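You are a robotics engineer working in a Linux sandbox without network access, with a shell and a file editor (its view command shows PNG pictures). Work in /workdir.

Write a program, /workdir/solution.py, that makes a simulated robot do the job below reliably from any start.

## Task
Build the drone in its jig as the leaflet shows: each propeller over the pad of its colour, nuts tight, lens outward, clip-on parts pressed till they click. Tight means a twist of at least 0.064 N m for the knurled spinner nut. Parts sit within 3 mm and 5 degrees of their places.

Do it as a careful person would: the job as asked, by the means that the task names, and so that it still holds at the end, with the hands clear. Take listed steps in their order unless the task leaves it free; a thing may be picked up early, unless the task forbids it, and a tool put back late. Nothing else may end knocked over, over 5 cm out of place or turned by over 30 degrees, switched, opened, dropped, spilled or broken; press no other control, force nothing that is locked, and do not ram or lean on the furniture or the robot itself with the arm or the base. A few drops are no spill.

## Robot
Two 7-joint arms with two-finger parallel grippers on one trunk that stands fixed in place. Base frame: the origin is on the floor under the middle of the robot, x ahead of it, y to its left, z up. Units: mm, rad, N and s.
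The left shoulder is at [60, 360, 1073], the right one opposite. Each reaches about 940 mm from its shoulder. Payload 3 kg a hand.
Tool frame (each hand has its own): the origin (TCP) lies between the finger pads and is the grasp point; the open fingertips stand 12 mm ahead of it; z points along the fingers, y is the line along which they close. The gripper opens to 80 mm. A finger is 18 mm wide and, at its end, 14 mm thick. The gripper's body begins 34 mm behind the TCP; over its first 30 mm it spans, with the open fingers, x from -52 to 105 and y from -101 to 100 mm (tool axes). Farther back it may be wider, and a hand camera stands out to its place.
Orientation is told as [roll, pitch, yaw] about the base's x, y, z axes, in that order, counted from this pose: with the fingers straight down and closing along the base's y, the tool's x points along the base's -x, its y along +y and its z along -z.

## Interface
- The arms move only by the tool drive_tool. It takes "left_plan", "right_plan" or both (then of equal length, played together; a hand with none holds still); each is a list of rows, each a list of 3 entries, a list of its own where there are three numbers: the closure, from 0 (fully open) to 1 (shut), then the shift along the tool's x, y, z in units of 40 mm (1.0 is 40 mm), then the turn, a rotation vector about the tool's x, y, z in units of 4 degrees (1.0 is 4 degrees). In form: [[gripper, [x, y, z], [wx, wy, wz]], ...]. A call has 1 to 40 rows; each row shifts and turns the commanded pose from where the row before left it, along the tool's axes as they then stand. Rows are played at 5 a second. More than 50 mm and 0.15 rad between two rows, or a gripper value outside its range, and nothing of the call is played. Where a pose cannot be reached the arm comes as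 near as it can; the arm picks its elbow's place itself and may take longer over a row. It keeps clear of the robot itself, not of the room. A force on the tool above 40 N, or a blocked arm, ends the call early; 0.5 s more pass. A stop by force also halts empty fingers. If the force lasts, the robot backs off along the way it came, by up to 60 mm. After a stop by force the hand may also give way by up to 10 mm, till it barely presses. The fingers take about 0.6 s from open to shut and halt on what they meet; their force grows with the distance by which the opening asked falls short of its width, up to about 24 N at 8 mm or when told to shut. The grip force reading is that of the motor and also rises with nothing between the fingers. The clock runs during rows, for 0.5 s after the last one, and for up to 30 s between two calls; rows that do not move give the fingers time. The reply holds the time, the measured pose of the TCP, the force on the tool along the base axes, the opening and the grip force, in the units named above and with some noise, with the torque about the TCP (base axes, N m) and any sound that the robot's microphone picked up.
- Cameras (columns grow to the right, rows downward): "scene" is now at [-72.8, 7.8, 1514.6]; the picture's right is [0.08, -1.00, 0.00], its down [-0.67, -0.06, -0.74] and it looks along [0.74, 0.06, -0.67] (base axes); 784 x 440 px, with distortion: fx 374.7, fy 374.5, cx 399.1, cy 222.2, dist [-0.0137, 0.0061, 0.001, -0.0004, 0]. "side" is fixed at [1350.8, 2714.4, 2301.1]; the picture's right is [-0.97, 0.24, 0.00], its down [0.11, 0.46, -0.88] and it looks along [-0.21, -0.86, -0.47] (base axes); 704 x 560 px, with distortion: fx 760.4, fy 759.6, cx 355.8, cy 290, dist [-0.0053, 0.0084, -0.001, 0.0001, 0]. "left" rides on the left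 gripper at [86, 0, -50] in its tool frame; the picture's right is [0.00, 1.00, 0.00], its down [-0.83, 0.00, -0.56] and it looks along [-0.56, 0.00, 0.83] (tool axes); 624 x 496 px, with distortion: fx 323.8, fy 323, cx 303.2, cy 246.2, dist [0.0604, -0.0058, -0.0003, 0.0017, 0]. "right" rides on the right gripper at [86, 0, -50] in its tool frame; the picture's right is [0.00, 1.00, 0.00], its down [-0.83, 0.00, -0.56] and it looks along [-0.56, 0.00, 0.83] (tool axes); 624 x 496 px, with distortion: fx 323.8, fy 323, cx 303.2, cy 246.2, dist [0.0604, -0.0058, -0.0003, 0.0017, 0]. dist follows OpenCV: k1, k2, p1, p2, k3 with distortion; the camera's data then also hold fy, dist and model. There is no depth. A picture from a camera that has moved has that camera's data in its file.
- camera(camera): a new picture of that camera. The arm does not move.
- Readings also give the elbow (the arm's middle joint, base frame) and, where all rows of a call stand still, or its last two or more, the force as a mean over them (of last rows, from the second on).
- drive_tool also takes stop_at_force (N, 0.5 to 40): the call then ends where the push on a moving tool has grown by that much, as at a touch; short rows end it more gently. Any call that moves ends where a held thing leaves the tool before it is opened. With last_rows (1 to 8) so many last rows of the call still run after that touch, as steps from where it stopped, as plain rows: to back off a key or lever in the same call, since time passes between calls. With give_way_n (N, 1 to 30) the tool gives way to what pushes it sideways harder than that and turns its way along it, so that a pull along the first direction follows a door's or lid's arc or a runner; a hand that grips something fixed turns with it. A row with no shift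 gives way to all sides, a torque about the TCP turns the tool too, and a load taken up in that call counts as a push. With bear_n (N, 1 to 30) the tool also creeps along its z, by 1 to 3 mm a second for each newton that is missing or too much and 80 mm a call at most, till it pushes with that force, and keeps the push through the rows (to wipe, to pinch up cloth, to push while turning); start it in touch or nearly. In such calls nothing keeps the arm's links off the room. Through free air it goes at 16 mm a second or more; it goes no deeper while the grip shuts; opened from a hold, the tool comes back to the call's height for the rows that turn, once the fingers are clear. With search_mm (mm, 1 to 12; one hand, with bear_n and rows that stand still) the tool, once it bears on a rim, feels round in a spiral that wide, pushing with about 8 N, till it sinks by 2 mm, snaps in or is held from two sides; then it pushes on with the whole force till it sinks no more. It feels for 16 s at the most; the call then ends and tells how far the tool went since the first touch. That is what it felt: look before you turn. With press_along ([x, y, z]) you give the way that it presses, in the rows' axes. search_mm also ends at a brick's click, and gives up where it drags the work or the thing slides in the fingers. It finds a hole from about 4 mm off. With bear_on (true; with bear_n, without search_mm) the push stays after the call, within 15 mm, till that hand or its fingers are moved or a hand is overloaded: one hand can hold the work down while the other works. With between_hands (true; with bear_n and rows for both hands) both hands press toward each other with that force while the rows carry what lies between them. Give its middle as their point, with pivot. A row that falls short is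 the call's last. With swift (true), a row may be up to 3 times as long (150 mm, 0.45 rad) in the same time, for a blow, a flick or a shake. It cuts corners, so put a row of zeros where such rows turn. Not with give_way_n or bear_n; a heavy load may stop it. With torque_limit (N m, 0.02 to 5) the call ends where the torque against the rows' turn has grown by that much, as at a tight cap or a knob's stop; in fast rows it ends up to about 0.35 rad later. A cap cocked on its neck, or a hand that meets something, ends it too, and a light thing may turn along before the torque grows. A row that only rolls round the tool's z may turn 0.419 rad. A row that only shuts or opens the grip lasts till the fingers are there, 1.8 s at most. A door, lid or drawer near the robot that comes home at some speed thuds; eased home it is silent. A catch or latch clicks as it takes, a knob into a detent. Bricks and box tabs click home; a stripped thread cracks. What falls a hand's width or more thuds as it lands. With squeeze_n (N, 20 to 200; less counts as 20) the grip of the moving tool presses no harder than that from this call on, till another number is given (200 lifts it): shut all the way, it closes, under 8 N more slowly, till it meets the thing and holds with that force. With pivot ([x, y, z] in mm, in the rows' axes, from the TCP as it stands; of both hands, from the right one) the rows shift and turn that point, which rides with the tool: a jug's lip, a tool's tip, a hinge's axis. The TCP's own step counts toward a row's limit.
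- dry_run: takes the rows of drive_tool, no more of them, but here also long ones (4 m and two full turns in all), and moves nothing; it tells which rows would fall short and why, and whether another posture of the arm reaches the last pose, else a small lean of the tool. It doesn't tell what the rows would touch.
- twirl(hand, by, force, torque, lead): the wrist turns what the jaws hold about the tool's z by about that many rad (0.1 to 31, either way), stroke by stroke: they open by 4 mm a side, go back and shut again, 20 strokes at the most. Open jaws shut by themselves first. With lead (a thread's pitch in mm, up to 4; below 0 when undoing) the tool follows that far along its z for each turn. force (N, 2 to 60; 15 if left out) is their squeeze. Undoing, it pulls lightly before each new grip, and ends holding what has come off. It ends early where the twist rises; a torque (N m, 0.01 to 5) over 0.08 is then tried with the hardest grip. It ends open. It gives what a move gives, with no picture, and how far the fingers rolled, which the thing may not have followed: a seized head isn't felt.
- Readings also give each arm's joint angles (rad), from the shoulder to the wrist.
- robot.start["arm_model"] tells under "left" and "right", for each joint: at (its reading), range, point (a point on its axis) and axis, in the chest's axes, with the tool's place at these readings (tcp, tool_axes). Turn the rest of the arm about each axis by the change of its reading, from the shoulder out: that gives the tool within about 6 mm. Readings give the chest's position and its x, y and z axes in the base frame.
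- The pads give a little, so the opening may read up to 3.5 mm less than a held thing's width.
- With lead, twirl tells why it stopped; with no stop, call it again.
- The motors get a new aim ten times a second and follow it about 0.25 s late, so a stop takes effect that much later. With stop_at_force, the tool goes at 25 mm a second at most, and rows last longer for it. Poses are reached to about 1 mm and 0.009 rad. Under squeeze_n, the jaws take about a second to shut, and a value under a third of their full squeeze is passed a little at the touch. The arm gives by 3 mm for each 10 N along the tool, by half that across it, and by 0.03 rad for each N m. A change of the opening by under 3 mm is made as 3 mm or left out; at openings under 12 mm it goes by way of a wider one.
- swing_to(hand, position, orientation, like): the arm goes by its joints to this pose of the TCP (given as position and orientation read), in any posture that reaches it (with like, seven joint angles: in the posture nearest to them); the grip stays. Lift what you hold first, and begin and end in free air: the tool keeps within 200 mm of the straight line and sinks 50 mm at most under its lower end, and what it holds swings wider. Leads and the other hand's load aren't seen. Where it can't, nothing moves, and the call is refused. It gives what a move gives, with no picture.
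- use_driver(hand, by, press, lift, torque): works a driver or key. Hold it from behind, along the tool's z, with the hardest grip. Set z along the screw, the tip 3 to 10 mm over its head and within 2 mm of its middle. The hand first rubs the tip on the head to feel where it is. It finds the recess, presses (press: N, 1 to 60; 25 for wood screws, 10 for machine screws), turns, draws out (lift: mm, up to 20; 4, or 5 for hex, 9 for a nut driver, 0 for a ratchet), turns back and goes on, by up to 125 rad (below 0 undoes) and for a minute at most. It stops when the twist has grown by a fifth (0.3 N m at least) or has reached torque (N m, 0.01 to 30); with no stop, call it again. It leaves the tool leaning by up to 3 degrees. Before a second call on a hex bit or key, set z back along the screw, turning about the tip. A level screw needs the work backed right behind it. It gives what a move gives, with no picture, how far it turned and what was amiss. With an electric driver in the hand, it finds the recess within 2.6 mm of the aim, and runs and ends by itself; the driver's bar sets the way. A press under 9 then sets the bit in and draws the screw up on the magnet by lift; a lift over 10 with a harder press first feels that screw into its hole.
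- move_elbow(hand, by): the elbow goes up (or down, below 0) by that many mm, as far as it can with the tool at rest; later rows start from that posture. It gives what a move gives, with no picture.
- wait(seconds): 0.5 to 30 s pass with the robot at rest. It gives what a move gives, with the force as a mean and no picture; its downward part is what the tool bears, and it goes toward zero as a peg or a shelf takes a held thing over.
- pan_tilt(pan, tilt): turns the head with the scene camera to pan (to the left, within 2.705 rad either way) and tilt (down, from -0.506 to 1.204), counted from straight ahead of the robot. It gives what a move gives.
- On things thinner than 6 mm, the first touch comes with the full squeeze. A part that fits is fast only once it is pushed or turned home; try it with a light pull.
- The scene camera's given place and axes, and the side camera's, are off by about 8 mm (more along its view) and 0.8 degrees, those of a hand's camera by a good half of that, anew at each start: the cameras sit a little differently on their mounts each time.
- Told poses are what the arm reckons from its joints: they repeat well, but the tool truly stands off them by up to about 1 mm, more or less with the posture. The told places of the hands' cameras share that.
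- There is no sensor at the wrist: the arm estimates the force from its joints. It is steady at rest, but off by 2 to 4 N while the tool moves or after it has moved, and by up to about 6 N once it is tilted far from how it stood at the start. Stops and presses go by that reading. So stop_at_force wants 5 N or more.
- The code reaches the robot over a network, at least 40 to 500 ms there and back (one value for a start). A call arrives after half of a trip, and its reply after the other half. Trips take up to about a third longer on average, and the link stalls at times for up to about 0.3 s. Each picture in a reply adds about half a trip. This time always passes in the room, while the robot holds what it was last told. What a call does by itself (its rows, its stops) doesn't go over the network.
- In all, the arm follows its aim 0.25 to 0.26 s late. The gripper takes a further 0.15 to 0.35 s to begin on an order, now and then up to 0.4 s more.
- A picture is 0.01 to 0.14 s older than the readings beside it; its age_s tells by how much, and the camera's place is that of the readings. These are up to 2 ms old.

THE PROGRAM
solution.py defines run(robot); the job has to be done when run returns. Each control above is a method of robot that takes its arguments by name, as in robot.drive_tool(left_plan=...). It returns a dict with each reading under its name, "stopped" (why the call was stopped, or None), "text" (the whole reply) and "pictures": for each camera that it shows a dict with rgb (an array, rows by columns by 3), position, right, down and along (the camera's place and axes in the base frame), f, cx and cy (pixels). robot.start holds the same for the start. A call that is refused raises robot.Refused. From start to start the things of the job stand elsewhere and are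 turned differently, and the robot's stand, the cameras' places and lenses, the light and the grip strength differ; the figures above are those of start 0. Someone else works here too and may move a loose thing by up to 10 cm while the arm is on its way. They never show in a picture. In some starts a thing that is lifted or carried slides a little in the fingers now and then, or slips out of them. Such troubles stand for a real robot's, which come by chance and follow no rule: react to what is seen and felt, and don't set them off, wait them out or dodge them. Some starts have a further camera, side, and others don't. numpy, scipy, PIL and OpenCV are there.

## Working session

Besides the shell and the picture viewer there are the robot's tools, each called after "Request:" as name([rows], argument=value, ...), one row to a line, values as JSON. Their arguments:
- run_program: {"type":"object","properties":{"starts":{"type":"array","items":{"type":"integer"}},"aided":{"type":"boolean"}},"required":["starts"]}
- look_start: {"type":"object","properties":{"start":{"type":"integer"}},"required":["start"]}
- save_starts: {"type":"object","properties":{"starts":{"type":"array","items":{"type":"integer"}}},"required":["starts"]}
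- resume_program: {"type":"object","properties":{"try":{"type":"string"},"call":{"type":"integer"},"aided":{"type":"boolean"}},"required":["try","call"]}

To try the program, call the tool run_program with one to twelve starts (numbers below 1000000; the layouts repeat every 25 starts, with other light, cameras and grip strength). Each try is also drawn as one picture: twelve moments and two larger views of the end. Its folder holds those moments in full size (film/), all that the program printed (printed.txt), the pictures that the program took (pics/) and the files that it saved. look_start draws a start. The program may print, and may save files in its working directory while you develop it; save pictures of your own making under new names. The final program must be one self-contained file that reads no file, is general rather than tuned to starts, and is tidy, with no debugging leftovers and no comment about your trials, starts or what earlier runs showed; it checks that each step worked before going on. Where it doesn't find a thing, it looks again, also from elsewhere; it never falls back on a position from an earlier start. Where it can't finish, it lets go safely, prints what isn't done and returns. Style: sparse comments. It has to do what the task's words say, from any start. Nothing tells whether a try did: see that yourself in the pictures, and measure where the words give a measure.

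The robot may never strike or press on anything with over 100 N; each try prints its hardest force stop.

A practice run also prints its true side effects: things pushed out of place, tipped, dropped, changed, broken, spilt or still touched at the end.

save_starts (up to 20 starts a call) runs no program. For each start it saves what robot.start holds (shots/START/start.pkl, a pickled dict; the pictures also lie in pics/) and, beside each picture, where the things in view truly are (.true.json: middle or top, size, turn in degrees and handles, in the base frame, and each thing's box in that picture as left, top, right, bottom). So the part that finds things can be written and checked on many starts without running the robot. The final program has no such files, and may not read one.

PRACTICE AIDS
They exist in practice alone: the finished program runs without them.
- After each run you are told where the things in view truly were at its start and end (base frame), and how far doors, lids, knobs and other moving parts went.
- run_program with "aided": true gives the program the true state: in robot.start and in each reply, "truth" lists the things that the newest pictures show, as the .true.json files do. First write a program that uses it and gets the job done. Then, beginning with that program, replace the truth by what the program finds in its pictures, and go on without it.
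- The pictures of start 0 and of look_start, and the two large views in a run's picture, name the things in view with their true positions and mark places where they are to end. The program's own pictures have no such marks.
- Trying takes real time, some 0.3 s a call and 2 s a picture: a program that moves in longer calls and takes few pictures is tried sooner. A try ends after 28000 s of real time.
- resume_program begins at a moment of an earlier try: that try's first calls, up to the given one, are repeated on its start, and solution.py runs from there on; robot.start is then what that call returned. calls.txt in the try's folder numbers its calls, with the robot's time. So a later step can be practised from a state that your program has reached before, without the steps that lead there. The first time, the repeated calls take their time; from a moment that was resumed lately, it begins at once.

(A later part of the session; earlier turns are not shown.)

Request:
run_program(starts=[100,101,102,103,104,105,106,107,108,109,110,111])

```text
start 100: the program ran to its end; ended at 1467 s after 645 calls; force stops 0; side effects: none; picture: runs/029_start100/film.png
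truly, at the start (base frame, mm): motor middle [672.0, -139.0, 757.0], turned -83.0 degrees; propeller middle [626.0, 395.0, 760.0], turned -98.0 degrees; motor middle [680.0, -204.0, 757.0], turned -83.0 degrees; propeller middle [696.0, 386.0, 760.0], turned -98.0 degrees; motor middle [737.0, -132.0, 757.0], turned -83.0 degrees; propeller middle [765.0, 376.0, 760.0], turned -98.0 degrees; motor middle [745.0, -196.0, 757.0], turned -83.0 degrees; propeller middle [834.0, 367.0, 760.0], turned -98.0 degrees; power board middle [811.0, -123.0, 752.0], turned -83.0 degrees; flight board middle [820.0, -197.0, 752.0], turned -83.0 degrees; knurled spinner nut middle [613.0, 294.0, 758.0], turned -98.0 degrees; knurled spinner nut middle [682.0, 285.0, 758.0], turned -98.0 degrees; knurled spinner nut middle [751.0, 275.0, 758.0], turned -98.0 degrees; knurled spinner nut middle [821.0, 266.0, 758.0], turned -98.0 degrees; nose camera middle [689.0, -273.0, 758.0], turned -83.0 degrees; canopy middle [896.0, -116.0, 767.0], turned -83.0 degrees
truly, at the end (base frame, mm): motor middle [855.0, 157.0, 791.0], turned -33.0 degrees; propeller middle [855.0, -33.0, 805.0], turned 90.0 degrees; motor middle [685.0, 158.0, 791.0], turned -43.0 degrees; propeller middle [684.0, -32.0, 805.0], turned -93.0 degrees; motor middle [855.0, -33.0, 791.0], turned -14.0 degrees; propeller middle [856.0, 157.0, 805.0], turned -89.0 degrees; motor middle [685.0, -32.0, 791.0], turned -64.0 degrees; propeller middle [685.0, 157.0, 805.0], turned 91.0 degrees; knurled spinner nut middle [856.0, 157.0, 821.0], turned 150.0 degrees; knurled spinner nut middle [685.0, -33.0, 821.0], turned 173.0 degrees; knurled spinner nut middle [855.0, -33.0, 821.0], turned 152.0 degrees; knurled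 spinner nut middle [686.0, 157.0, 821.0], turned -168.0 degrees; nose camera middle [699.0, 62.0, 793.0], turned -90.0 degrees; canopy middle [754.0, 62.0, 802.0], turned -90.0 degrees; flight battery middle [820.0, 62.0, 796.0], turned -90.0 degrees; position puck middle [754.0, 62.0, 821.0], turned -34.0 degrees
[644] The drone is built.

start 101: the program ran to its end; ended at 1570 s after 645 calls; force stops 0; side effects: none; picture: runs/029_start101/film.png
truly, at the start (base frame, mm): motor middle [687.0, -115.0, 757.0], turned -92.0 degrees; propeller middle [601.0, 400.0, 760.0], turned -88.0 degrees; motor middle [685.0, -180.0, 757.0], turned -92.0 degrees; propeller middle [671.0, 402.0, 760.0], turned -88.0 degrees; motor middle [752.0, -117.0, 757.0], turned -92.0 degrees; propeller middle [741.0, 405.0, 760.0], turned -88.0 degrees; motor middle [750.0, -182.0, 757.0], turned -92.0 degrees; propeller middle [811.0, 407.0, 760.0], turned -88.0 degrees; power board middle [827.0, -119.0, 752.0], turned -92.0 degrees; flight board middle [825.0, -194.0, 752.0], turned -92.0 degrees; knurled spinner nut middle [605.0, 298.0, 758.0], turned -88.0 degrees; knurled spinner nut middle [675.0, 300.0, 758.0], turned -88.0 degrees; knurled spinner nut middle [745.0, 303.0, 758.0], turned -88.0 degrees; knurled spinner nut middle [815.0, 305.0, 758.0], turned -88.0 degrees; nose camera middle [684.0, -250.0, 758.0], turned -92.0 degrees; canopy middle [912.0, -124.0, 767.0], turned -92.0 degrees
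truly, at the end (base frame, mm): motor middle [855.0, 158.0, 791.0], turned -121.0 degrees; propeller middle [686.0, 158.0, 805.0], turned 90.0 degrees; motor middle [855.0, -32.0, 791.0], turned -11.0 degrees; propeller middle [685.0, -32.0, 805.0], turned -92.0 degrees; motor middle [686.0, 158.0, 791.0], turned -66.0 degrees; propeller middle [855.0, 157.0, 805.0], turned 92.0 degrees; motor middle [685.0, -32.0, 791.0], turned -92.0 degrees; propeller middle [855.0, -32.0, 805.0], turned 93.0 degrees; knurled spinner nut middle [855.0, -33.0, 821.0], turned -128.0 degrees; knurled spinner nut middle [685.0, -32.0, 821.0], turned -148.0 degrees; knurled spinner nut middle [855.0, 157.0, 821.0], turned 174.0 degrees; knurled spinner nut middle [685.0, 158.0, 821.0], turned -120.0 degrees; nose camera middle [699.0, 63.0, 793.0], turned -90.0 degrees; canopy middle [754.0, 63.0, 802.0], turned -90.0 degrees; flight battery middle [820.0, 62.0, 797.0], turned -90.0 degrees; position puck middle [754.0, 63.0, 821.0], turned -41.0 degrees
[644] The drone is built.

start 102: the program ran to its end; ended at 1553 s after 652 calls; force stops 0; side effects: none; picture: runs/029_start102/film.png
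truly, at the start (base frame, mm): motor middle [634.0, -123.0, 757.0], turned -91.0 degrees; propeller middle [660.0, 403.0, 760.0], turned -92.0 degrees; motor middle [633.0, -188.0, 757.0], turned -91.0 degrees; propeller middle [729.0, 401.0, 760.0], turned -92.0 degrees; motor middle [699.0, -125.0, 757.0], turned -91.0 degrees; propeller middle [799.0, 399.0, 760.0], turned -92.0 degrees; motor middle [698.0, -190.0, 757.0], turned -91.0 degrees; propeller middle [869.0, 397.0, 760.0], turned -92.0 degrees; power board middle [774.0, -126.0, 752.0], turned -91.0 degrees; flight board middle [772.0, -201.0, 752.0], turned -91.0 degrees; knurled spinner nut middle [656.0, 302.0, 758.0], turned -92.0 degrees; knurled spinner nut middle [726.0, 299.0, 758.0], turned -92.0 degrees; knurled spinner nut middle [796.0, 297.0, 758.0], turned -92.0 degrees; knurled spinner nut middle [866.0, 295.0, 758.0], turned -92.0 degrees; nose camera middle [632.0, -258.0, 758.0], turned -91.0 degrees; canopy middle [859.0, -130.0, 767.0], turned -91.0 degrees
truly, at the end (base frame, mm): motor middle [686.0, -33.0, 791.0], turned -82.0 degrees; propeller middle [856.0, -33.0, 805.0], turned 90.0 degrees; motor middle [855.0, 158.0, 791.0], turned -49.0 degrees; propeller middle [686.0, -33.0, 805.0], turned -91.0 degrees; motor middle [686.0, 158.0, 791.0], turned -60.0 degrees; propeller middle [855.0, 158.0, 805.0], turned 90.0 degrees; motor middle [856.0, -33.0, 791.0], turned -31.0 degrees; propeller middle [685.0, 158.0, 805.0], turned -89.0 degrees; knurled spinner nut middle [685.0, -32.0, 821.0], turned -140.0 degrees; knurled spinner nut middle [855.0, -33.0, 821.0], turned 148.0 degrees; knurled spinner nut middle [855.0, 157.0, 821.0], turned -80.0 degrees; knurled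 spinner nut middle [685.0, 158.0, 821.0], turned -101.0 degrees; nose camera middle [700.0, 63.0, 793.0], turned -90.0 degrees; canopy middle [754.0, 62.0, 802.0], turned -90.0 degrees; flight battery middle [820.0, 62.0, 797.0], turned -90.0 degrees; position puck middle [754.0, 62.0, 821.0], turned -32.0 degrees
[300] the nut is not where it was.
[651] The drone is built.

start 103: the program ran to its end; ended at 1541 s after 659 calls; force stops 0; side effects: none; picture: runs/029_start103/film.png
truly, at the start (base frame, mm): motor middle [657.0, -111.0, 757.0], turned -94.0 degrees; propeller middle [639.0, 359.0, 760.0], turned -81.0 degrees; motor middle [652.0, -176.0, 757.0], turned -94.0 degrees; propeller middle [708.0, 370.0, 760.0], turned -81.0 degrees; motor middle [722.0, -116.0, 757.0], turned -94.0 degrees; propeller middle [777.0, 381.0, 760.0], turned -81.0 degrees; motor middle [717.0, -180.0, 757.0], turned -94.0 degrees; propeller middle [846.0, 392.0, 760.0], turned -81.0 degrees; power board middle [796.0, -121.0, 752.0], turned -94.0 degrees; flight board middle [791.0, -196.0, 752.0], turned -94.0 degrees; knurled spinner nut middle [655.0, 258.0, 758.0], turned -81.0 degrees; knurled spinner nut middle [724.0, 269.0, 758.0], turned -81.0 degrees; knurled spinner nut middle [793.0, 280.0, 758.0], turned -81.0 degrees; knurled spinner nut middle [863.0, 291.0, 758.0], turned -81.0 degrees; nose camera middle [647.0, -245.0, 758.0], turned -94.0 degrees; canopy middle [881.0, -130.0, 767.0], turned -94.0 degrees
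truly, at the end (base frame, mm): motor middle [686.0, 157.0, 791.0], turned -124.0 degrees; propeller middle [855.0, -33.0, 805.0], turned 89.0 degrees; motor middle [856.0, 156.0, 791.0], turned -64.0 degrees; propeller middle [685.0, -33.0, 805.0], turned -93.0 degrees; motor middle [685.0, -33.0, 791.0], turned -48.0 degrees; propeller middle [856.0, 156.0, 805.0], turned 91.0 degrees; motor middle [855.0, -33.0, 791.0], turned -40.0 degrees; propeller middle [686.0, 157.0, 805.0], turned 92.0 degrees; knurled spinner nut middle [686.0, 157.0, 821.0], turned -162.0 degrees; knurled spinner nut middle [685.0, -33.0, 821.0], turned -151.0 degrees; nose camera middle [699.0, 62.0, 793.0], turned -90.0 degrees; canopy middle [754.0, 62.0, 802.0], turned -90.0 degrees; flight battery middle [820.0, 62.0, 796.0], turned -91.0 degrees; position puck middle [754.0, 62.0, 821.0], turned -35.0 degrees; tail aerial middle [867.0, 62.0, 815.0], turned -115.0 degrees; yellow patch lead middle [598.0, 573.0, 745.0]
[127] the battery is not where it was.
[658] The drone is built.

start 104: the program ran to its end; ended at 1836 s after 696 calls; force stops 0; side effects: none; picture: runs/029_start104/film.png
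truly, at the start (base frame, mm): motor middle [598.0, -158.0, 757.0], turned -90.0 degrees; propeller middle [610.0, 333.0, 760.0], turned -87.0 degrees; motor middle [598.0, -223.0, 757.0], turned -90.0 degrees; propeller middle [679.0, 337.0, 760.0], turned -87.0 degrees; motor middle [663.0, -158.0, 757.0], turned -90.0 degrees; propeller middle [749.0, 341.0, 760.0], turned -87.0 degrees; motor middle [663.0, -223.0, 757.0], turned -90.0 degrees; propeller middle [819.0, 344.0, 760.0], turned -87.0 degrees; power board middle [738.0, -158.0, 752.0], turned -90.0 degrees; flight board middle [738.0, -233.0, 752.0], turned -90.0 degrees; knurled spinner nut middle [615.0, 231.0, 758.0], turned -87.0 degrees; knurled spinner nut middle [685.0, 235.0, 758.0], turned -87.0 degrees; knurled spinner nut middle [755.0, 239.0, 758.0], turned -87.0 degrees; knurled spinner nut middle [825.0, 243.0, 758.0], turned -87.0 degrees; nose camera middle [598.0, -293.0, 758.0], turned -90.0 degrees; canopy middle [823.0, -161.0, 767.0], turned -90.0 degrees
truly, at the end (base frame, mm): motor middle [855.0, -33.0, 791.0], turned 1.0 degrees; propeller middle [855.0, -32.0, 805.0], turned 92.0 degrees; motor middle [855.0, 157.0, 791.0], turned -62.0 degrees; propeller middle [685.0, -31.0, 805.0], turned -92.0 degrees; motor middle [685.0, -31.0, 791.0], turned -94.0 degrees; propeller middle [856.0, 157.0, 805.0], turned -89.0 degrees; motor middle [686.0, 159.0, 791.0], turned -46.0 degrees; propeller middle [685.0, 158.0, 805.0], turned 93.0 degrees; knurled spinner nut middle [855.0, -32.0, 821.0], turned -37.0 degrees; knurled spinner nut middle [685.0, 158.0, 821.0], turned -167.0 degrees; knurled spinner nut middle [685.0, -32.0, 821.0], turned 175.0 degrees; nose camera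 middle [699.0, 63.0, 793.0], turned -90.0 degrees; canopy middle [754.0, 63.0, 802.0], turned -90.0 degrees; flight battery middle [820.0, 63.0, 796.0], turned -90.0 degrees; position puck middle [754.0, 63.0, 821.0], turned -10.0 degrees; tail aerial middle [867.0, 63.0, 815.0], turned -120.0 degrees
[695] The drone is built.

start 105: the program ran to its end; ended at 1633 s after 702 calls; force stops 0; side effects: none; picture: runs/029_start105/film.png
truly, at the start (base frame, mm): motor middle [651.0, -131.0, 757.0], turned -96.0 degrees; propeller middle [637.0, 399.0, 760.0], turned -102.0 degrees; motor middle [644.0, -196.0, 757.0], turned -96.0 degrees; propeller middle [706.0, 384.0, 760.0], turned -102.0 degrees; motor middle [715.0, -138.0, 757.0], turned -96.0 degrees; propeller middle [774.0, 369.0, 760.0], turned -102.0 degrees; motor middle [708.0, -203.0, 757.0], turned -96.0 degrees; propeller middle [842.0, 354.0, 760.0], turned -102.0 degrees; power board middle [790.0, -146.0, 752.0], turned -96.0 degrees; flight board middle [782.0, -221.0, 752.0], turned -96.0 degrees; knurled spinner nut middle [615.0, 300.0, 758.0], turned -102.0 degrees; knurled spinner nut middle [684.0, 285.0, 758.0], turned -102.0 degrees; knurled spinner nut middle [752.0, 270.0, 758.0], turned -102.0 degrees; knurled spinner nut middle [820.0, 255.0, 758.0], turned -102.0 degrees; nose camera middle [636.0, -265.0, 758.0], turned -96.0 degrees; canopy middle [874.0, -159.0, 767.0], turned -96.0 degrees
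truly, at the end (base frame, mm): motor middle [686.0, 158.0, 791.0], turned -126.0 degrees; propeller middle [855.0, -33.0, 805.0], turned 91.0 degrees; motor middle [855.0, 157.0, 791.0], turned -77.0 degrees; propeller middle [684.0, -32.0, 805.0], turned -92.0 degrees; motor middle [855.0, -33.0, 791.0], turned -38.0 degrees; propeller middle [856.0, 157.0, 805.0], turned -91.0 degrees; motor middle [684.0, -32.0, 791.0], turned -83.0 degrees; propeller middle [686.0, 158.0, 805.0], turned 87.0 degrees; knurled spinner nut middle [854.0, -33.0, 821.0], turned -160.0 degrees; knurled spinner nut middle [684.0, -32.0, 821.0], turned -153.0 degrees; knurled spinner nut middle [685.0, 158.0, 821.0], turned 178.0 degrees; nose camera middle [699.0, 63.0, 793.0], turned -90.0 degrees; canopy middle [754.0, 63.0, 802.0], turned -90.0 degrees; flight battery middle [820.0, 62.0, 796.0], turned -90.0 degrees; position puck middle [754.0, 63.0, 821.0], turned -27.0 degrees; tail aerial middle [867.0, 62.0, 815.0], turned -106.0 degrees
[161] the left arm was stopped: stopped in row 4 (left hand): the held thing left the tool; the commanded pose is now the measured one.
[701] The drone is built.

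start 106: the program ran to its end; ended at 1537 s after 666 calls; force stops 0; side effects: none; picture: runs/029_start106/film.png
truly, at the start (base frame, mm): motor middle [593.0, -99.0, 757.0], turned -91.0 degrees; propeller middle [684.0, 405.0, 760.0], turned -93.0 degrees; motor middle [592.0, -164.0, 757.0], turned -91.0 degrees; propeller middle [754.0, 401.0, 760.0], turned -93.0 degrees; motor middle [658.0, -99.0, 757.0], turned -91.0 degrees; propeller middle [824.0, 398.0, 760.0], turned -93.0 degrees; motor middle [657.0, -164.0, 757.0], turned -91.0 degrees; propeller middle [894.0, 394.0, 760.0], turned -93.0 degrees; power board middle [733.0, -100.0, 752.0], turned -91.0 degrees; flight board middle [732.0, -175.0, 752.0], turned -91.0 degrees; knurled spinner nut middle [679.0, 303.0, 758.0], turned -93.0 degrees; knurled spinner nut middle [749.0, 299.0, 758.0], turned -93.0 degrees; knurled spinner nut middle [819.0, 296.0, 758.0], turned -93.0 degrees; knurled spinner nut middle [889.0, 292.0, 758.0], turned -93.0 degrees; nose camera middle [591.0, -234.0, 758.0], turned -91.0 degrees; canopy middle [818.0, -104.0, 767.0], turned -91.0 degrees
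truly, at the end (base frame, mm): motor middle [856.0, -33.0, 791.0], turned -41.0 degrees; propeller middle [856.0, -33.0, 805.0], turned 91.0 degrees; motor middle [856.0, 157.0, 791.0], turned -56.0 degrees; propeller middle [686.0, -34.0, 805.0], turned -90.0 degrees; motor middle [685.0, 157.0, 791.0], turned -123.0 degrees; propeller middle [855.0, 157.0, 805.0], turned 90.0 degrees; motor middle [686.0, -34.0, 791.0], turned -92.0 degrees; propeller middle [686.0, 157.0, 805.0], turned -91.0 degrees; knurled spinner nut middle [855.0, -33.0, 821.0], turned 167.0 degrees; knurled spinner nut middle [685.0, -33.0, 821.0], turned 177.0 degrees; knurled spinner nut middle [856.0, 157.0, 821.0], turned 165.0 degrees; knurled spinner nut middle [686.0, 157.0, 821.0], turned -84.0 degrees; nose camera middle [700.0, 62.0, 793.0], turned -90.0 degrees; canopy middle [755.0, 62.0, 802.0], turned -90.0 degrees; flight battery middle [821.0, 62.0, 796.0], turned -90.0 degrees; position puck middle [755.0, 62.0, 821.0], turned -21.0 degrees
[49] the flight board is not where it was.
[160] the left arm was stopped: stopped in row 3 (left hand): the held thing left the tool; the commanded pose is now the measured one.
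[665] The drone is built.

start 107: the program ran to its end; ended at 1974 s after 828 calls; force stops 0; side effects: none; picture: runs/029_start107/film.png
truly, at the start (base frame, mm): motor middle [610.0, -148.0, 757.0], turned -88.0 degrees; propeller middle [643.0, 334.0, 760.0], turned -87.0 degrees; motor middle [613.0, -213.0, 757.0], turned -88.0 degrees; propeller middle [712.0, 337.0, 760.0], turned -87.0 degrees; motor middle [675.0, -145.0, 757.0], turned -88.0 degrees; propeller middle [782.0, 340.0, 760.0], turned -87.0 degrees; motor middle [678.0, -210.0, 757.0], turned -88.0 degrees; propeller middle [852.0, 343.0, 760.0], turned -87.0 degrees; power board middle [750.0, -142.0, 752.0], turned -88.0 degrees; flight board middle [753.0, -217.0, 752.0], turned -88.0 degrees; knurled spinner nut middle [647.0, 232.0, 758.0], turned -87.0 degrees; knurled spinner nut middle [717.0, 235.0, 758.0], turned -87.0 degrees; knurled spinner nut middle [787.0, 238.0, 758.0], turned -87.0 degrees; knurled spinner nut middle [857.0, 241.0, 758.0], turned -87.0 degrees; nose camera middle [616.0, -283.0, 758.0], turned -88.0 degrees; canopy middle [835.0, -141.0, 767.0], turned -88.0 degrees
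truly, at the end (base frame, mm): motor middle [685.0, -33.0, 791.0], turned -97.0 degrees; propeller middle [856.0, -33.0, 805.0], turned 93.0 degrees; motor middle [855.0, 157.0, 791.0], turned -56.0 degrees; propeller middle [686.0, -33.0, 805.0], turned 88.0 degrees; motor middle [856.0, -33.0, 791.0], turned -137.0 degrees; propeller middle [855.0, 157.0, 805.0], turned -90.0 degrees; motor middle [685.0, 157.0, 791.0], turned -36.0 degrees; propeller middle [685.0, 157.0, 805.0], turned 93.0 degrees; knurled spinner nut middle [685.0, -33.0, 821.0], turned 22.0 degrees; knurled spinner nut middle [855.0, -33.0, 821.0], turned 22.0 degrees; knurled spinner nut middle [855.0, 157.0, 821.0], turned -177.0 degrees; knurled spinner nut middle [685.0, 157.0, 821.0], turned 13.0 degrees; nose camera middle [699.0, 62.0, 793.0], turned -90.0 degrees; canopy middle [754.0, 62.0, 802.0], turned -90.0 degrees; flight battery middle [820.0, 62.0, 796.0], turned -90.0 degrees; position puck middle [754.0, 62.0, 821.0], turned -18.0 degrees
[189] the right arm was stopped: stopped in row 5 (right hand): the held thing left the tool; the commanded pose is now the measured one.
[223] the right arm was stopped: stopped in row 13 (right hand): the held thing left the tool; the commanded pose is now the measured one.
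[827] The drone is built.

start 108: the program ran to its end; ended at 1619 s after 764 calls; force stops 0; side effects: none; picture: runs/029_start108/film.png
truly, at the start (base frame, mm): motor middle [634.0, -143.0, 757.0], turned -87.0 degrees; propeller middle [678.0, 381.0, 760.0], turned -96.0 degrees; motor middle [638.0, -208.0, 757.0], turned -87.0 degrees; propeller middle [747.0, 374.0, 760.0], turned -96.0 degrees; motor middle [699.0, -140.0, 757.0], turned -87.0 degrees; propeller middle [817.0, 366.0, 760.0], turned -96.0 degrees; motor middle [702.0, -205.0, 757.0], turned -87.0 degrees; propeller middle [886.0, 358.0, 760.0], turned -96.0 degrees; power board middle [774.0, -135.0, 752.0], turned -87.0 degrees; flight board middle [778.0, -210.0, 752.0], turned -87.0 degrees; knurled spinner nut middle [667.0, 280.0, 758.0], turned -96.0 degrees; knurled spinner nut middle [736.0, 272.0, 758.0], turned -96.0 degrees; knurled spinner nut middle [806.0, 265.0, 758.0], turned -96.0 degrees; knurled spinner nut middle [875.0, 257.0, 758.0], turned -96.0 degrees; nose camera middle [642.0, -278.0, 758.0], turned -87.0 degrees; canopy middle [859.0, -134.0, 767.0], turned -87.0 degrees
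truly, at the end (base frame, mm): motor middle [855.0, -32.0, 791.0], turned 33.0 degrees; propeller middle [855.0, -33.0, 805.0], turned 91.0 degrees; motor middle [856.0, 157.0, 791.0], turned -55.0 degrees; propeller middle [685.0, -32.0, 805.0], turned -93.0 degrees; motor middle [686.0, 158.0, 791.0], turned -46.0 degrees; propeller middle [856.0, 158.0, 805.0], turned 91.0 degrees; motor middle [686.0, -32.0, 791.0], turned -48.0 degrees; propeller middle [686.0, 158.0, 805.0], turned -88.0 degrees; knurled spinner nut middle [855.0, -32.0, 821.0], turned -16.0 degrees; knurled spinner nut middle [856.0, 158.0, 821.0], turned -166.0 degrees; knurled spinner nut middle [685.0, -32.0, 821.0], turned 150.0 degrees; knurled spinner nut middle [686.0, 158.0, 821.0], turned -7.0 degrees; nose camera middle [700.0, 63.0, 793.0], turned -90.0 degrees; canopy middle [754.0, 63.0, 802.0], turned -86.0 degrees; flight battery middle [820.0, 63.0, 797.0], turned -90.0 degrees; position puck middle [754.0, 63.0, 821.0], turned 123.0 degrees
[684] the puck does not go on.
[763] The drone is built.

start 109: the program ran to its end; ended at 1596 s after 716 calls; force stops 0; side effects: none; picture: runs/029_start109/film.png
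truly, at the start (base frame, mm): motor middle [679.0, -130.0, 757.0], turned -97.0 degrees; propeller middle [618.0, 331.0, 760.0], turned -84.0 degrees; motor middle [671.0, -195.0, 757.0], turned -97.0 degrees; propeller middle [687.0, 338.0, 760.0], turned -84.0 degrees; motor middle [743.0, -139.0, 757.0], turned -97.0 degrees; propeller middle [757.0, 345.0, 760.0], turned -84.0 degrees; motor middle [735.0, -203.0, 757.0], turned -97.0 degrees; propeller middle [827.0, 352.0, 760.0], turned -84.0 degrees; power board middle [818.0, -148.0, 752.0], turned -97.0 degrees; flight board middle [808.0, -223.0, 752.0], turned -97.0 degrees; knurled spinner nut middle [628.0, 230.0, 758.0], turned -84.0 degrees; knurled spinner nut middle [697.0, 237.0, 758.0], turned -84.0 degrees; knurled spinner nut middle [767.0, 244.0, 758.0], turned -84.0 degrees; knurled spinner nut middle [837.0, 251.0, 758.0], turned -84.0 degrees; nose camera middle [662.0, -264.0, 758.0], turned -97.0 degrees; canopy middle [902.0, -162.0, 767.0], turned -97.0 degrees
truly, at the end (base frame, mm): motor middle [856.0, 157.0, 791.0], turned -67.0 degrees; propeller middle [855.0, -33.0, 805.0], turned 92.0 degrees; motor middle [686.0, 158.0, 791.0], turned -34.0 degrees; propeller middle [685.0, -32.0, 805.0], turned -92.0 degrees; motor middle [854.0, -33.0, 791.0], turned -48.0 degrees; propeller middle [856.0, 156.0, 805.0], turned -89.0 degrees; motor middle [685.0, -32.0, 791.0], turned -95.0 degrees; propeller middle [686.0, 158.0, 805.0], turned 88.0 degrees; knurled spinner nut middle [686.0, 158.0, 821.0], turned 125.0 degrees; knurled spinner nut middle [685.0, -32.0, 821.0], turned -155.0 degrees; knurled spinner nut middle [856.0, 157.0, 821.0], turned -175.0 degrees; knurled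 spinner nut middle [855.0, -33.0, 821.0], turned -38.0 degrees; nose camera middle [699.0, 63.0, 793.0], turned -90.0 degrees; canopy middle [754.0, 62.0, 802.0], turned -90.0 degrees; flight battery middle [820.0, 62.0, 796.0], turned -90.0 degrees; position puck middle [754.0, 62.0, 821.0], turned -38.0 degrees
[234] the right arm was stopped: stopped in row 4 (right hand): the held thing left the tool; the commanded pose is now the measured one.
[626] the left arm was stopped: stopped in row 4 (left hand): the held thing left the tool; the commanded pose is now the measured one.
[715] The drone is built.

start 110: the program ran to its end; ended at 1547 s after 679 calls; force stops 1, the hardest at 41 N; side effects: none; picture: runs/029_start110/film.png
truly, at the start (base frame, mm): motor middle [655.0, -139.0, 757.0], turned -93.0 degrees; propeller middle [678.0, 342.0, 760.0], turned -94.0 degrees; motor middle [652.0, -204.0, 757.0], turned -93.0 degrees; propeller middle [748.0, 337.0, 760.0], turned -94.0 degrees; motor middle [720.0, -142.0, 757.0], turned -93.0 degrees; propeller middle [818.0, 333.0, 760.0], turned -94.0 degrees; motor middle [717.0, -207.0, 757.0], turned -93.0 degrees; propeller middle [888.0, 328.0, 760.0], turned -94.0 degrees; power board middle [795.0, -146.0, 752.0], turned -93.0 degrees; flight board middle [791.0, -221.0, 752.0], turned -93.0 degrees; knurled spinner nut middle [671.0, 240.0, 758.0], turned -94.0 degrees; knurled spinner nut middle [741.0, 235.0, 758.0], turned -94.0 degrees; knurled spinner nut middle [811.0, 231.0, 758.0], turned -94.0 degrees; knurled spinner nut middle [881.0, 226.0, 758.0], turned -94.0 degrees; nose camera middle [649.0, -274.0, 758.0], turned -93.0 degrees; canopy middle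 [879.0, -153.0, 767.0], turned -93.0 degrees
truly, at the end (base frame, mm): motor middle [686.0, 158.0, 791.0], turned -54.0 degrees; propeller middle [855.0, -33.0, 805.0], turned 93.0 degrees; motor middle [856.0, 157.0, 791.0], turned -61.0 degrees; propeller middle [685.0, -32.0, 805.0], turned -92.0 degrees; motor middle [855.0, -33.0, 791.0], turned -16.0 degrees; propeller middle [855.0, 157.0, 805.0], turned -92.0 degrees; motor middle [685.0, -32.0, 791.0], turned -74.0 degrees; propeller middle [686.0, 158.0, 805.0], turned -93.0 degrees; knurled spinner nut middle [685.0, -33.0, 821.0], turned 136.0 degrees; knurled spinner nut middle [856.0, 157.0, 821.0], turned -16.0 degrees; knurled spinner nut middle [686.0, 157.0, 821.0], turned -1.0 degrees; nose camera middle [700.0, 63.0, 793.0], turned -91.0 degrees; canopy middle [754.0, 62.0, 802.0], turned -90.0 degrees; flight battery middle [820.0, 62.0, 797.0], turned -90.0 degrees; position puck middle [754.0, 62.0, 821.0], turned -34.0 degrees; tail aerial middle [867.0, 62.0, 815.0], turned -114.0 degrees
[130] the right arm was stopped: stopped in row 3 (right hand): the held thing left the tool; the commanded pose is now the measured one.
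[678] The drone is built.

start 111: the program ran to its end; ended at 1569 s after 679 calls; force stops 0; side effects: none; picture: runs/029_start111/film.png
truly, at the start (base frame, mm): motor middle [693.0, -151.0, 757.0], turned -88.0 degrees; propeller middle [616.0, 393.0, 760.0], turned -87.0 degrees; motor middle [696.0, -216.0, 757.0], turned -88.0 degrees; propeller middle [686.0, 396.0, 760.0], turned -87.0 degrees; motor middle [758.0, -148.0, 757.0], turned -88.0 degrees; propeller middle [756.0, 400.0, 760.0], turned -87.0 degrees; motor middle [761.0, -213.0, 757.0], turned -88.0 degrees; propeller middle [826.0, 403.0, 760.0], turned -87.0 degrees; power board middle [833.0, -145.0, 752.0], turned -88.0 degrees; flight board middle [836.0, -220.0, 752.0], turned -88.0 degrees; knurled spinner nut middle [621.0, 291.0, 758.0], turned -87.0 degrees; knurled spinner nut middle [691.0, 295.0, 758.0], turned -87.0 degrees; knurled spinner nut middle [761.0, 298.0, 758.0], turned -87.0 degrees; knurled spinner nut middle [831.0, 302.0, 758.0], turned -87.0 degrees; nose camera middle [699.0, -285.0, 758.0], turned -88.0 degrees; canopy middle [918.0, -145.0, 767.0], turned -88.0 degrees
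truly, at the end (base frame, mm): motor middle [855.0, 157.0, 791.0], turned -47.0 degrees; propeller middle [856.0, -33.0, 805.0], turned 91.0 degrees; motor middle [684.0, 157.0, 791.0], turned -48.0 degrees; propeller middle [685.0, -33.0, 805.0], turned -93.0 degrees; motor middle [856.0, -33.0, 791.0], turned -37.0 degrees; propeller middle [855.0, 157.0, 805.0], turned 90.0 degrees; motor middle [685.0, -33.0, 791.0], turned -68.0 degrees; propeller middle [685.0, 156.0, 805.0], turned 92.0 degrees; knurled spinner nut middle [685.0, -33.0, 821.0], turned -128.0 degrees; knurled spinner nut middle [685.0, 157.0, 821.0], turned -119.0 degrees; nose camera middle [699.0, 62.0, 793.0], turned -90.0 degrees; canopy middle [754.0, 62.0, 802.0], turned -90.0 degrees; flight battery middle [819.0, 62.0, 797.0], turned -90.0 degrees; position puck middle [754.0, 62.0, 821.0], turned -47.0 degrees; tail aerial middle [867.0, 62.0, 815.0], turned -158.0 degrees; yellow patch lead middle [598.0, 573.0, 745.0]
[677] The drone is built.
```

```bash
cd /workdir && grep -n "canopy" runs/029_start108/log.txt | cut -c1-200 | head -20; echo ...; awk '/== install puck/{p=1} p' runs/029_start108/log.txt | cut -c1-190 | head -80
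```

```text
2:[  29     72]   stock [('orange propeller', 0.68), ('teal propeller', 0.63), ('nut', 0.44), ('nut', 0.4), ('orange propeller', 0.71), ('teal propeller', 0.61), ('nut', 0.48), ('nut', 0.46), ('puck',
35:[  83    139] == install canopy real 189 cpu 23
36:[  83    139]  take canopy right cost 16.9 w5.8 [ 857.96 -133.55  748.  ] az24 t21 W682 b31 r-192 s6 -> az20 t21 W661 b29 r-162 s8
37:[  86    143]   follow canopy [ 857.96 -133.55  748.  ] [ 0.5  -0.03 -0.12 -0.    0.   -0.28] 0.51 
46:[ 107    165]   gauge canopy [0.44 0.4  1.45 0.   0.   1.74] 0.39
...
[ 628   1435] == install puck real 2554 cpu 56
[ 628   1435]  take puck right cost 10.8 w25.8 [ 721.32 -274.72  747.74] az-40 t15 W563 b24 r-107 s28 -> az20 t15 W678 b40 r-165 s5
[ 632   1444]   follow puck [ 721.32 -274.72  747.74] [ 0.2  -0.81 -0.34  0.   -0.   -0.09] 0.59 
[ 636   1449]   took w 25.0 grip 34.5
[ 638   1453]   load [-0.43 -0.1  -0.7  -0.    0.03 -0.01] [0.75, 0.73]
[ 638   1453]   frame [770.06  62.37 781.21] 0.1 [0.69, 0.69]
[ 638   1453]   sight [-0.16  0.02 16.54  0.09 -0.07 -0.3 ] F [-0.9 -0.2  2.6] w 25.0
[ 642   1457]   lower False off [0.64 0.45 4.37] F [ 0.9 -0.4  2.4]
[ 643   1457]   load [-0.36 -0.07 -0.58 -0.02  0.09 -0.02] [0.72, 0.69]
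[ 643   1457]   frame [770.54  62.43 781.1 ] 0.18 [0.73, 0.73]
[ 643   1457]   sight [-0.12  1.07  4.16  0.09  0.12  0.22] F [ 0.9 -0.4  2.4] w 25.0
[ 646   1460]   load [-0.49 -0.13 -0.72 -0.03  0.11 -0.02] [0.72, 0.73]
[ 646   1460]   frame [770.27  62.35 781.31] 0.17 [0.69, 0.69]
[ 646   1460]   sight [-0.19  0.04 16.86  0.1   0.08  0.15] F [0.5 1.3 1.9] w 25.0
[ 650   1465]   lower False off [-0.11  0.38  3.85] F [-0.2  1.2  2.3]
[ 651   1465]   load [-0.34 -0.07 -0.56 -0.01  0.05 -0.02] [0.7, 0.7]
[ 651   1465]   frame [770.15  62.27 780.98] 0.18 [0.72, 0.72]
[ 651   1465]   sight [-0.26  0.29  4.52 -0.2   0.09 -0.21] F [-0.2  1.2  2.3] w 25.0
[ 654   1468]   load [-0.48 -0.13 -0.7  -0.04  0.13 -0.01] [0.72, 0.73]
[ 654   1468]   frame [770.32  62.47 781.09] 0.18 [0.67, 0.68]
[ 654   1468]   sight [ 0.29  0.4  16.6  -0.23  0.17 -0.21] F [ 0.1  1.3 -0.3] w 25.0
[ 658   1472]   lower False off [-0.24  0.27  5.09] F [-2.5  1.2  3. ]
[ 659   1472]   load [-0.37 -0.08 -0.44 -0.07  0.23 -0.  ] [0.7, 0.7]
[ 659   1472]   frame [770.43  62.34 781.26] 0.16 [0.71, 0.71]
[ 659   1472]   sight [ 1.47  0.43  5.76 -0.3   0.37 -0.2 ] F [-2.5  1.2  3. ] w 25.0
[ 662   1476]   load [-0.44 -0.11 -0.5  -0.06  0.2  -0.01] [0.69, 0.67]
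[ 662   1476]   frame [770.21  62.66 781.42] 0.2 [0.68, 0.68]
[ 662   1476]   sight [ 0.3   0.67 16.91 -0.13  0.04 -0.17] F [0.6 0.7 1.2] w 25.0
[ 666   1480]   lower False off [ 0.93 -0.39  4.45] F [1.2 1.2 1. ]
[ 667   1480]   load [-0.38 -0.09 -0.48 -0.1   0.29  0.  ] [0.72, 0.71]
[ 667   1480]   frame [770.32  62.31 781.09] 0.13 [0.71, 0.71]
[ 667   1480]   sight [-0.64  0.01  4.95  0.21 -0.22  0.08] F [1.2 1.2 1. ] w 25.0
[ 670   1483]   load [-0.44 -0.11 -0.51 -0.06  0.2  -0.  ] [0.7, 0.7]
[ 670   1483]   frame [769.99  62.4  781.07] 0.11 [0.69, 0.69]
[ 670   1483]   sight [-0.1   0.21 16.38  0.22 -0.26  0.1 ] F [1.2 1.1 2.4] w 25.0
[ 674   1487]   lower False off [ 0.25 -0.36  5.1 ] F [1.  0.6 1.5]
[ 675   1487]   load [-0.39 -0.1  -0.45 -0.1   0.3   0.  ] [0.72, 0.72]
[ 675   1487]   frame [770.11  62.58 781.05] 0.13 [0.73, 0.73]
[ 675   1487]   sight [-0.09  1.28  5.43  0.06  0.34  0.11] F [1.  0.6 1.5] w 25.0
[ 678   1490]   load [-0.48 -0.12 -0.53 -0.08  0.26 -0.01] [0.69, 0.7]
[ 678   1490]   frame [770.22  62.49 781.27] 0.12 [0.69, 0.69]
[ 678   1490]   sight [ 0.55  0.41 16.31  0.18 -0.15  0.09] F [0.1 1.1 0.5] w 25.0
[ 682   1495]   lower False off [0.2  0.85 4.69] F [-0.3  1.2  2.4]
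[ 683   1495]   load [-0.36 -0.09 -0.42 -0.07  0.22  0.  ] [0.71, 0.71]
[ 683   1495]   frame [770.16  62.42 781.13] 0.08 [0.74, 0.74]
[ 683   1495]   sight [ 0.4  -0.75  5.31 -0.13  0.07 -0.3 ] F [-0.3  1.2  2.4] w 25.0
[ 684   1496] PRINT the puck does not go on.
[ 684   1496]  RECOVER [('left', array([609.5, 509.4, 945.9]), 32.0, array([-0.53,  0.23,  0.27,  2.12, -0.09,  0.8 , -2.83])), ('right', array([754.1,  60.2, 847.7]), 25.0, array([ 0.33,  1
[ 687   1500]   load [-0.37  0.18 -0.46  0.09  0.24  0.01] [0.76, 0.76]
[ 690   1503]   lower True off [-0.03  0.11  0.89] F [0.6 1.8 2.2]
[ 694   1506]   follow puck [570.16  62.14 741.83] [ 0.14  0.08 -0.32 -0.   -0.   -0.07] 0.66 
[ 694   1506]   set aside az-20 t15 W564 b29 r-96 s28
[ 696   1509]   frame [770.05  62.54 781.08] 0.15 [0.77, 0.76]
[ 696   1509]   gauge puck NOT SEEN 0.0
[ 698   1517]   frame [770.47  62.3  781.15] 0.09 [0.77, 0.77]
[ 698   1517]   gauge puck NOT SEEN 0.0
[ 698   1517]  take puck left cost 10.3 w25.8 [570.3   62.23 741.51] az140 t0 W515 b26 r-10 s0 -> az-30 t0 W669 b55 r-187 s0
[ 702   1531]   follow puck [570.3   62.23 741.51] [ 0.39 -0.2   0.01  0.    0.   -0.15] 0.59 
[ 706   1536]   took w 24.3 grip 33.4
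[ 708   1542]   load [ 0.21 -0.01  0.15  0.18  0.29 -0.01] [0.62, 0.62]
[ 708   1542]   frame [770.52  62.   781.85] 0.12 [0.71, 0.71]
[ 708   1542]   sight [ 0.85 -0.16 17.2   0.28  0.23  0.07] F [0.6 0.9 2.4] w 24.3
[ 712   1547]   lower False off [-0.44  0.28  4.  ] F [0.6 1.5 0.7]
[ 713   1547]   load [ 0.34 -0.07  0.25  0.28  0.48 -0.01] [0.72, 0.72]
[ 713   1547]   frame [770.47  62.03 782.02] 0.07 [0.69, 0.69]
[ 713   1547]   sight [-0.21 -0.11  5.1  -0.01 -0.02  0.07] F [0.6 1.5 0.7] w 24.3
[ 716   1550]   load [ 0.18 -0.06  0.2   0.21  0.36  0.01] [0.65, 0.62]
[ 716   1550]   frame [770.56  62.12 781.95] 0.05 [0.72, 0.72]
[ 716   1550]   sight [-0.14  0.14 16.48 -0.13 -0.23  0.11] F [0.9 0.9 1.1] w 24.3
[ 720   1555]   lower False off [ 0.02 -0.33  4.25] F [-0.1  0.5  3.1]
[ 721   1555]   load [ 0.29 -0.19  0.29  0.29  0.51 -0.01] [0.76, 0.74]
[ 721   1555]   frame [770.6   62.03 781.94] 0.02 [0.7, 0.71]
[ 721   1555]   sight [ 0.2  -0.31  4.57  0.25  0.21 -0.31] F [-0.1  0.5  3.1] w 24.3
[ 724   1558]   load [ 0.16 -0.06  0.22  0.25  0.41 -0.01] [0.62, 0.62]
[ 724   1558]   frame [770.62  62.05 781.85] 0.02 [0.72, 0.72]
[ 724   1558]   sight [ 0.54 -0.19 16.88  0.21  0.11 -0.26] F [0.9 0.8 0.1] w 24.3
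[ 728   1562]   lower False off [0.24 0.13 5.07] F [ 0.6 -0.1  2.3]
[ 729   1562]   load [ 0.32 -0.13  0.33  0.36  0.62  0.  ] [0.76, 0.76]
[ 729   1562]   frame [770.73  62.14 781.8 ] 0.12 [0.7, 0.7]
[ 729   1562]   sight [ 1.89  0.13  5.39  0.31  0.31 -0.13] F [ 0.6 -0.1  2.3] w 24.3
```

```bash
cd /workdir && grep -n "    !" runs/029_start110/log.txt | cut -c1-220 | head -30; grep -n -i "force" runs/029_start110/calls.txt | cut -c1-250 | head -5
```

```text
31:[  79    139]     ! drive_tool None snap
43:[ 104    169]     ! drive_tool None snap
55:[ 130    208]     ! drive_tool stopped in row 3 (right hand): the held thing left the tool; the commanded pose is now the measured one None
67:[ 163    248]     ! drive_tool stopped in row 1 (right hand): the force on the tool passed its limit at 41 N (the readings are from after the stop); the commanded pose is now the measured one None
74:[ 177    271]     ! drive_tool None snap
315:[ 626   1452]     ! drive_tool None snap
327:[ 655   1493]     ! drive_tool None snap
```

```bash
cd /workdir && sed -n 35,58p runs/029_start108/log.txt | cut -c1-230; echo ...; awk '/== install puck/{p=1} p' runs/029_start108/log.txt | cut -c1-230 | sed -n 81,120p; echo; sed -n 48,80p runs/029_start110/log.txt | cut -c1-250
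```

```text
[  83    139] == install canopy real 189 cpu 23
[  83    139]  take canopy right cost 16.9 w5.8 [ 857.96 -133.55  748.  ] az24 t21 W682 b31 r-192 s6 -> az20 t21 W661 b29 r-162 s8
[  86    143]   follow canopy [ 857.96 -133.55  748.  ] [ 0.5  -0.03 -0.12 -0.    0.   -0.28] 0.51 
[  90    148]   took w 4.2 grip 34.4
[  92    151]   load [-0.2  -0.18  0.06 -0.06  0.19 -0.08] [0.79, 0.78]
[  92    151]   frame [769.38  62.67 781.3 ] 0.16 [0.78, 0.78]
[  92    151]   sight [-0.19 -0.13 34.96 -0.19 -0.07 -0.17] F [-1.3  1.   2.1] w 4.2
[  97    156]   lower True off [ 0.12 -0.23  2.24] F [-2.3 -1.   5.9]
[ 103    161]     ! drive_tool None snap
[ 104    163]   press True 831.6/8 831.6/11 831.5/14 831.5/17 831.4/20 830.0/21 830.0/1
[ 107    165]   frame [769.89  62.98 781.16] 0.11 [0.72, 0.73]
[ 107    165]   gauge canopy [0.44 0.4  1.45 0.   0.   1.74] 0.39
[ 107    165] == install battery real 218 cpu 23
[ 107    165]  take antenna right cost 7.5 w15.7 [ 841.58 -274.18  748.09] az-0 t8 W674 b45 r-173 s1 -> az20 t8 W584 b31 r-158 s5
[ 114    176]   took w 15.0 grip 33.8
[ 116    181]   load [-0.2  -0.09 -0.13 -0.08 -0.02  0.01] [0.86, 0.86]
[ 119    184]   lower True off [0.53 0.09 0.87] F [2.3 1.8 3.1]
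[ 123    187]   set aside az20 t8 W581 b34 r-159 s4
[ 123    187]  take battery right cost 17.4 w33.5 [ 862.55 -210.2   748.39] az3 t27 W642 b14 r-161 s13 -> az0 t27 W699 b36 r-132 s24
[ 126    193]   follow battery [ 862.55 -210.2   748.39] [ 0.6   0.06  0.1  -0.    0.    0.02] 0.76 
[ 130    198]   took w 33.6 grip 34.2
[ 132    202]   load [-0.14  0.12 -0.32 -0.09  0.13  0.14] [0.89, 0.89]
[ 132    202]   frame [770.05  63.08 781.17] 0.15 [0.84, 0.84]
[ 132    202]   sight [-0.24 -0.09 19.08 -0.19  0.03  0.07] F [-0.1  0.7  2.3] w 33.6
...
[ 732   1565]   load [ 0.17 -0.08  0.28  0.27  0.46 -0.01] [0.64, 0.64]
[ 732   1565]   frame [770.79  62.28 782.03] 0.09 [0.71, 0.71]
[ 732   1565]   sight [-0.16  0.57 16.08 -0.31 -0.33  0.27] F [ 1.7 -0.4  1.2] w 24.3
[ 735   1568]   lower True off [0.4  0.1  0.25] F [ 0.6 -0.4  2.3]
[ 741   1573]     ! drive_tool None snap
[ 742   1574]   press True 829.7/5 829.7/8 829.6/11 829.5/14 829.4/18 828.6/19 828.6/2
[ 745   1577]   frame [770.45  63.16 781.77] 0.08 [0.73, 0.73]
[ 745   1577]   gauge puck [ -1.15   0.65  -0.81   0.     0.   -29.92] 0.37
[ 745   1577] == align far left propeller real 2783 cpu 63
[ 747   1580]   frame [770.8   62.95 781.77] 0.04 [0.72, 0.72]
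[ 747   1580]   gauge far left propeller [  0.42  -0.02   0.51   0.     0.   153.05] 0.65
[ 747   1580]   sweep 27.0 ('left', array([809.06, 141.34, 811.14]), 'az-0 t15 W649 b33 r-157 s8', array([838.12, 115.57, 811.14]))
[ 755   1594]   frame [770.94  63.29 782.11] 0.07 [0.74, 0.75]
[ 755   1594]   gauge far left propeller [   0.71   -0.06    0.02    0.      0.   -179.32] 0.64
[ 755   1594] == align far right propeller real 2801 cpu 64
[ 758   1603]   frame [770.47  62.37 781.43] 0.04 [0.74, 0.74]
[ 758   1603]   gauge far right propeller [  -0.12    0.06   -0.03    0.      0.   -179.13] 0.74
[ 758   1603] == align near right propeller real 2806 cpu 65
[ 760   1606]   frame [769.47  62.64 781.1 ] 0.0 [0.67, 0.67]
[ 760   1606]   gauge near right propeller [-0.21  0.22 -0.52  0.    0.   -2.61] 0.64
[ 760   1606] == align near left propeller real 2809 cpu 65
[ 763   1615]   frame [769.93  63.46 781.41] -0.03 [0.64, 0.64]
[ 763   1615]   gauge near left propeller [ 0.11  0.33 -0.01  0.    0.    2.21] 0.69
[ 763   1615] PRINT The drone is built.
[ 763   1615]  RECOVER [('left', array([691.4, 160.8, 892.2]), 60.2, array([-0.19,  0.64,  0.56,  1.75, -0.43,  0.89, -2.58])), ('right', array([ 609.8, -510.3,  945.3]), 40.0, array([-0.24,  0.22, -0.02,  2.13,  0.01,  0.79, -2.9
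[ 764   1619] end real 2816 cpu 66

[ 108    173]  take antenna right cost 7.5 w15.7 [ 847.93 -290.86  748.33] az0 t8 W678 b46 r-174 s1 -> az20 t8 W584 b31 r-158 s5
[ 115    185]   took w 15.0 grip 42.9
[ 117    190]   load [-0.5  -0.15  0.1  -0.13  0.31 -0.02] [0.89, 0.89]
[ 119    193]   lower True off [0.11 0.51 1.51] F [0.6 0.8 4.1]
[ 123    196]   set aside az20 t8 W580 b33 r-158 s5
[ 123    196]  take battery right cost 16.5 w33.5 [ 875.29 -230.08  748.22] az-3 t27 W653 b17 r-153 s18 -> az-0 t27 W699 b36 r-132 s24
[ 126    202]   follow battery [ 875.29 -230.08  748.22] [ 0.21  0.26 -0.13  0.    0.   -0.  ] 0.63 
[ 130    208]     ! drive_tool stopped in row 3 (right hand): the held thing left the tool; the commanded pose is now the measured one None
[ 130    208] PRINT the right arm was stopped: stopped in row 3 (right hand): the held thing left the tool; the commanded pose is now the measured one.
[ 130    208]  RECOVER [('left', array([609.9, 510.1, 944.4]), 79.9, array([-0.33,  0.23,  0.06,  2.13, -0.02,  0.79, -2.88])), ('right', array([ 854.3, -229.1,  799.4]), 17.7, array([-0.07,  1.05,  0.29,  1.32, -0.77,  0.4 , -2.42]))]
[ 134    213]   cands [('battery', 0.7, 868.0, -227.0), (('battery', 180, 0), 0.69, 868.0, -227.0), (('battery', 90, 0), 0.3, 867.0, -227.0), (('battery', 90, 90), 0.26, 869.0, -230.0), (('battery', 180, 0), 0.23, 853.0, -227.0)]
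[ 136    218]   second battery 0.68 [  98.14 -289.69  -32.6 ] yaw 2 tilt 0.0
[ 136    218]  take battery right cost 17.0 w33.5 [ 868.5  -227.75  748.25] az2 t27 W645 b14 r-160 s14 -> az-0 t27 W699 b36 r-132 s24
[ 139    222]   follow battery [ 868.5  -227.75  748.25] [0.02 0.63 0.08 0.   0.   0.12] 0.64 
[ 143    228]   took w 33.7 grip 43.1
[ 145    232]   load [-0.34 -0.15 -0.64 -0.02  1.14 -0.04] [0.84, 0.83]
[ 145    232]   frame [770.68  62.02 780.7 ] 0.03 [0.85, 0.85]
[ 145    232]   sight [ 0.79 -0.35 18.73 -0.13  0.87 -0.07] F [1.9 1.4 0.8] w 33.7
[ 148    235]   lower True off [-0.57  0.14  3.01] F [-4.5 -1.6  5.9]
[ 163    248]     ! drive_tool stopped in row 1 (right hand): the force on the tool passed its limit at 41 N (the readings are from after the stop); the commanded pose is now the measured one None
[ 164    249]   press False 817.1/9 816.8/10 815.0/12 814.7/14 814.3/16 812.0/14 812.0/18 812.0/21 812.0/22 812.0/26 812.0/27 811.9/31 811.9/32 811.8/35 811.8/5 811.8/4
[ 167    252]   frame [770.5   62.06 780.75] 0.05 [0.79, 0.79]
[ 167    252]   gauge battery [-0.99 -0.24  1.8   0.    0.   -0.32] 0.67
[ 170    262]   frame [770.43  62.42 781.73] -0.05 [0.85, 0.85]
[ 170    262]   gauge battery [-1.19  0.08  1.15  0.    0.   -0.72] 0.61
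[ 170    262]  PRESS_HOME battery
[ 177    271]     ! drive_tool None snap
[ 178    272]   press True 825.4/7 825.3/10 825.3/12 825.1/14 825.2/3
[ 181    275]   frame [770.35  62.23 781.77] 0.01 [0.89, 0.89]
[ 181    275]   gauge battery [-1.36 -0.12  0.46  0.    0.   -0.98] 0.58
[ 181    275] == install far left motor real 343 cpu 26
[ 181    275]  take motor left cost 9.4 w27.3 [ 651.5  -205.    748.04] az-40 t15 W691 b37 r-175 s2 -> az-10 t15 W688 b39 r-174 s2
[ 184    280]   follow motor [ 651.5  -205.    748.04] [0.01 0.3  0.06 0.   0.   0.07] 0.55 
```

```bash
cd /workdir && for s in runs/029_start1*; do echo $s $(grep "gauge canopy" $s/log.txt | cut -c16-90 | tr '\n' '|') $(grep -A8 "== install canopy" $s/log.txt | grep " take " | awk '{print $6,$9}'); done; cat dev/show.py | head -30
```

```text
runs/029_start100 gauge canopy [-0.15 -0.05 0.67 0. 0. 0.22] 0.61| right w5.8
runs/029_start101 gauge canopy [0.08 0.03 0.52 0. 0. 0.32] 0.83| right w5.8 left w47
runs/029_start102 gauge canopy [-0.05 0.03 1.33 0. 0. 0.2 ] 0.53| right w5.8
runs/029_start103 gauge canopy [-0.24 -0.08 0.52 0. 0. 0.1 ] 0.41| right w5.8
runs/029_start104 gauge canopy [-0.09 0. 1.09 0. 0. 0.07] 0.56| right w47
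runs/029_start105 gauge canopy [-0.39 0.04 0.78 0. 0. -0.15] 0.57| right w47
runs/029_start106 gauge canopy [-0.05 0.01 0.8 0. 0. -0.21] 0.5| right w47
runs/029_start107 gauge canopy [-0.43 -0.06 0.35 0. 0. 0.03] 0.59| right w47
runs/029_start108 gauge canopy [0.44 0.4 1.45 0. 0. 1.74] 0.39| right w5.8
runs/029_start109 gauge canopy [-0.36 -0.08 0.13 0. 0. 0.11] 0.67| right w47
runs/029_start110 gauge canopy [-0.48 -0.06 0.27 0. 0. 0.15] 0.61| right w47
runs/029_start111 gauge canopy [ 0.01 -0.01 0.93 0. 0. 0.29] 0.7| right w5.8
exec(open('/workdir/dev/rl.py').read())
# show.py run call call ... [-m]: pictures of looks (with the known bodies drawn if -m)
run=sys.argv[1]; calls=[int(a) for a in sys.argv[2:] if a[0]!='-']; ims=[]
L=looks(run)
for c in calls:
    l=min(L,key=lambda l:abs(l['call']-c)); v=view_of(run,l); items=[]
    if '-m' in sys.argv and l['state']['frame'] is not None:
        j=job_of(l['state']); a=j.arms[l['side']=='right']; B=j.bodies()
        if a.load: B.append((a.load.thing.part.shape,v.tool@inv(a.load.hold)))
        items=[(s,p,[b for b in B if b[1] is not p]) for s,p in B if s not in (LEAFLET,JIG)]
    sc=2 if len(calls)==1 else 1.5 if len(calls)<=4 else 1
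    im=draw(v,items,sc); cv2.putText(im,f"{l['call']} {l['side']} {l['why']}",(5,20),0,.6,(255,0,255),2); ims.append(im)
cv2.imwrite('/workdir/v/a.png',tile(ims,1 if len(ims)==1 else 2 if len(ims)<=4 else 3))
```

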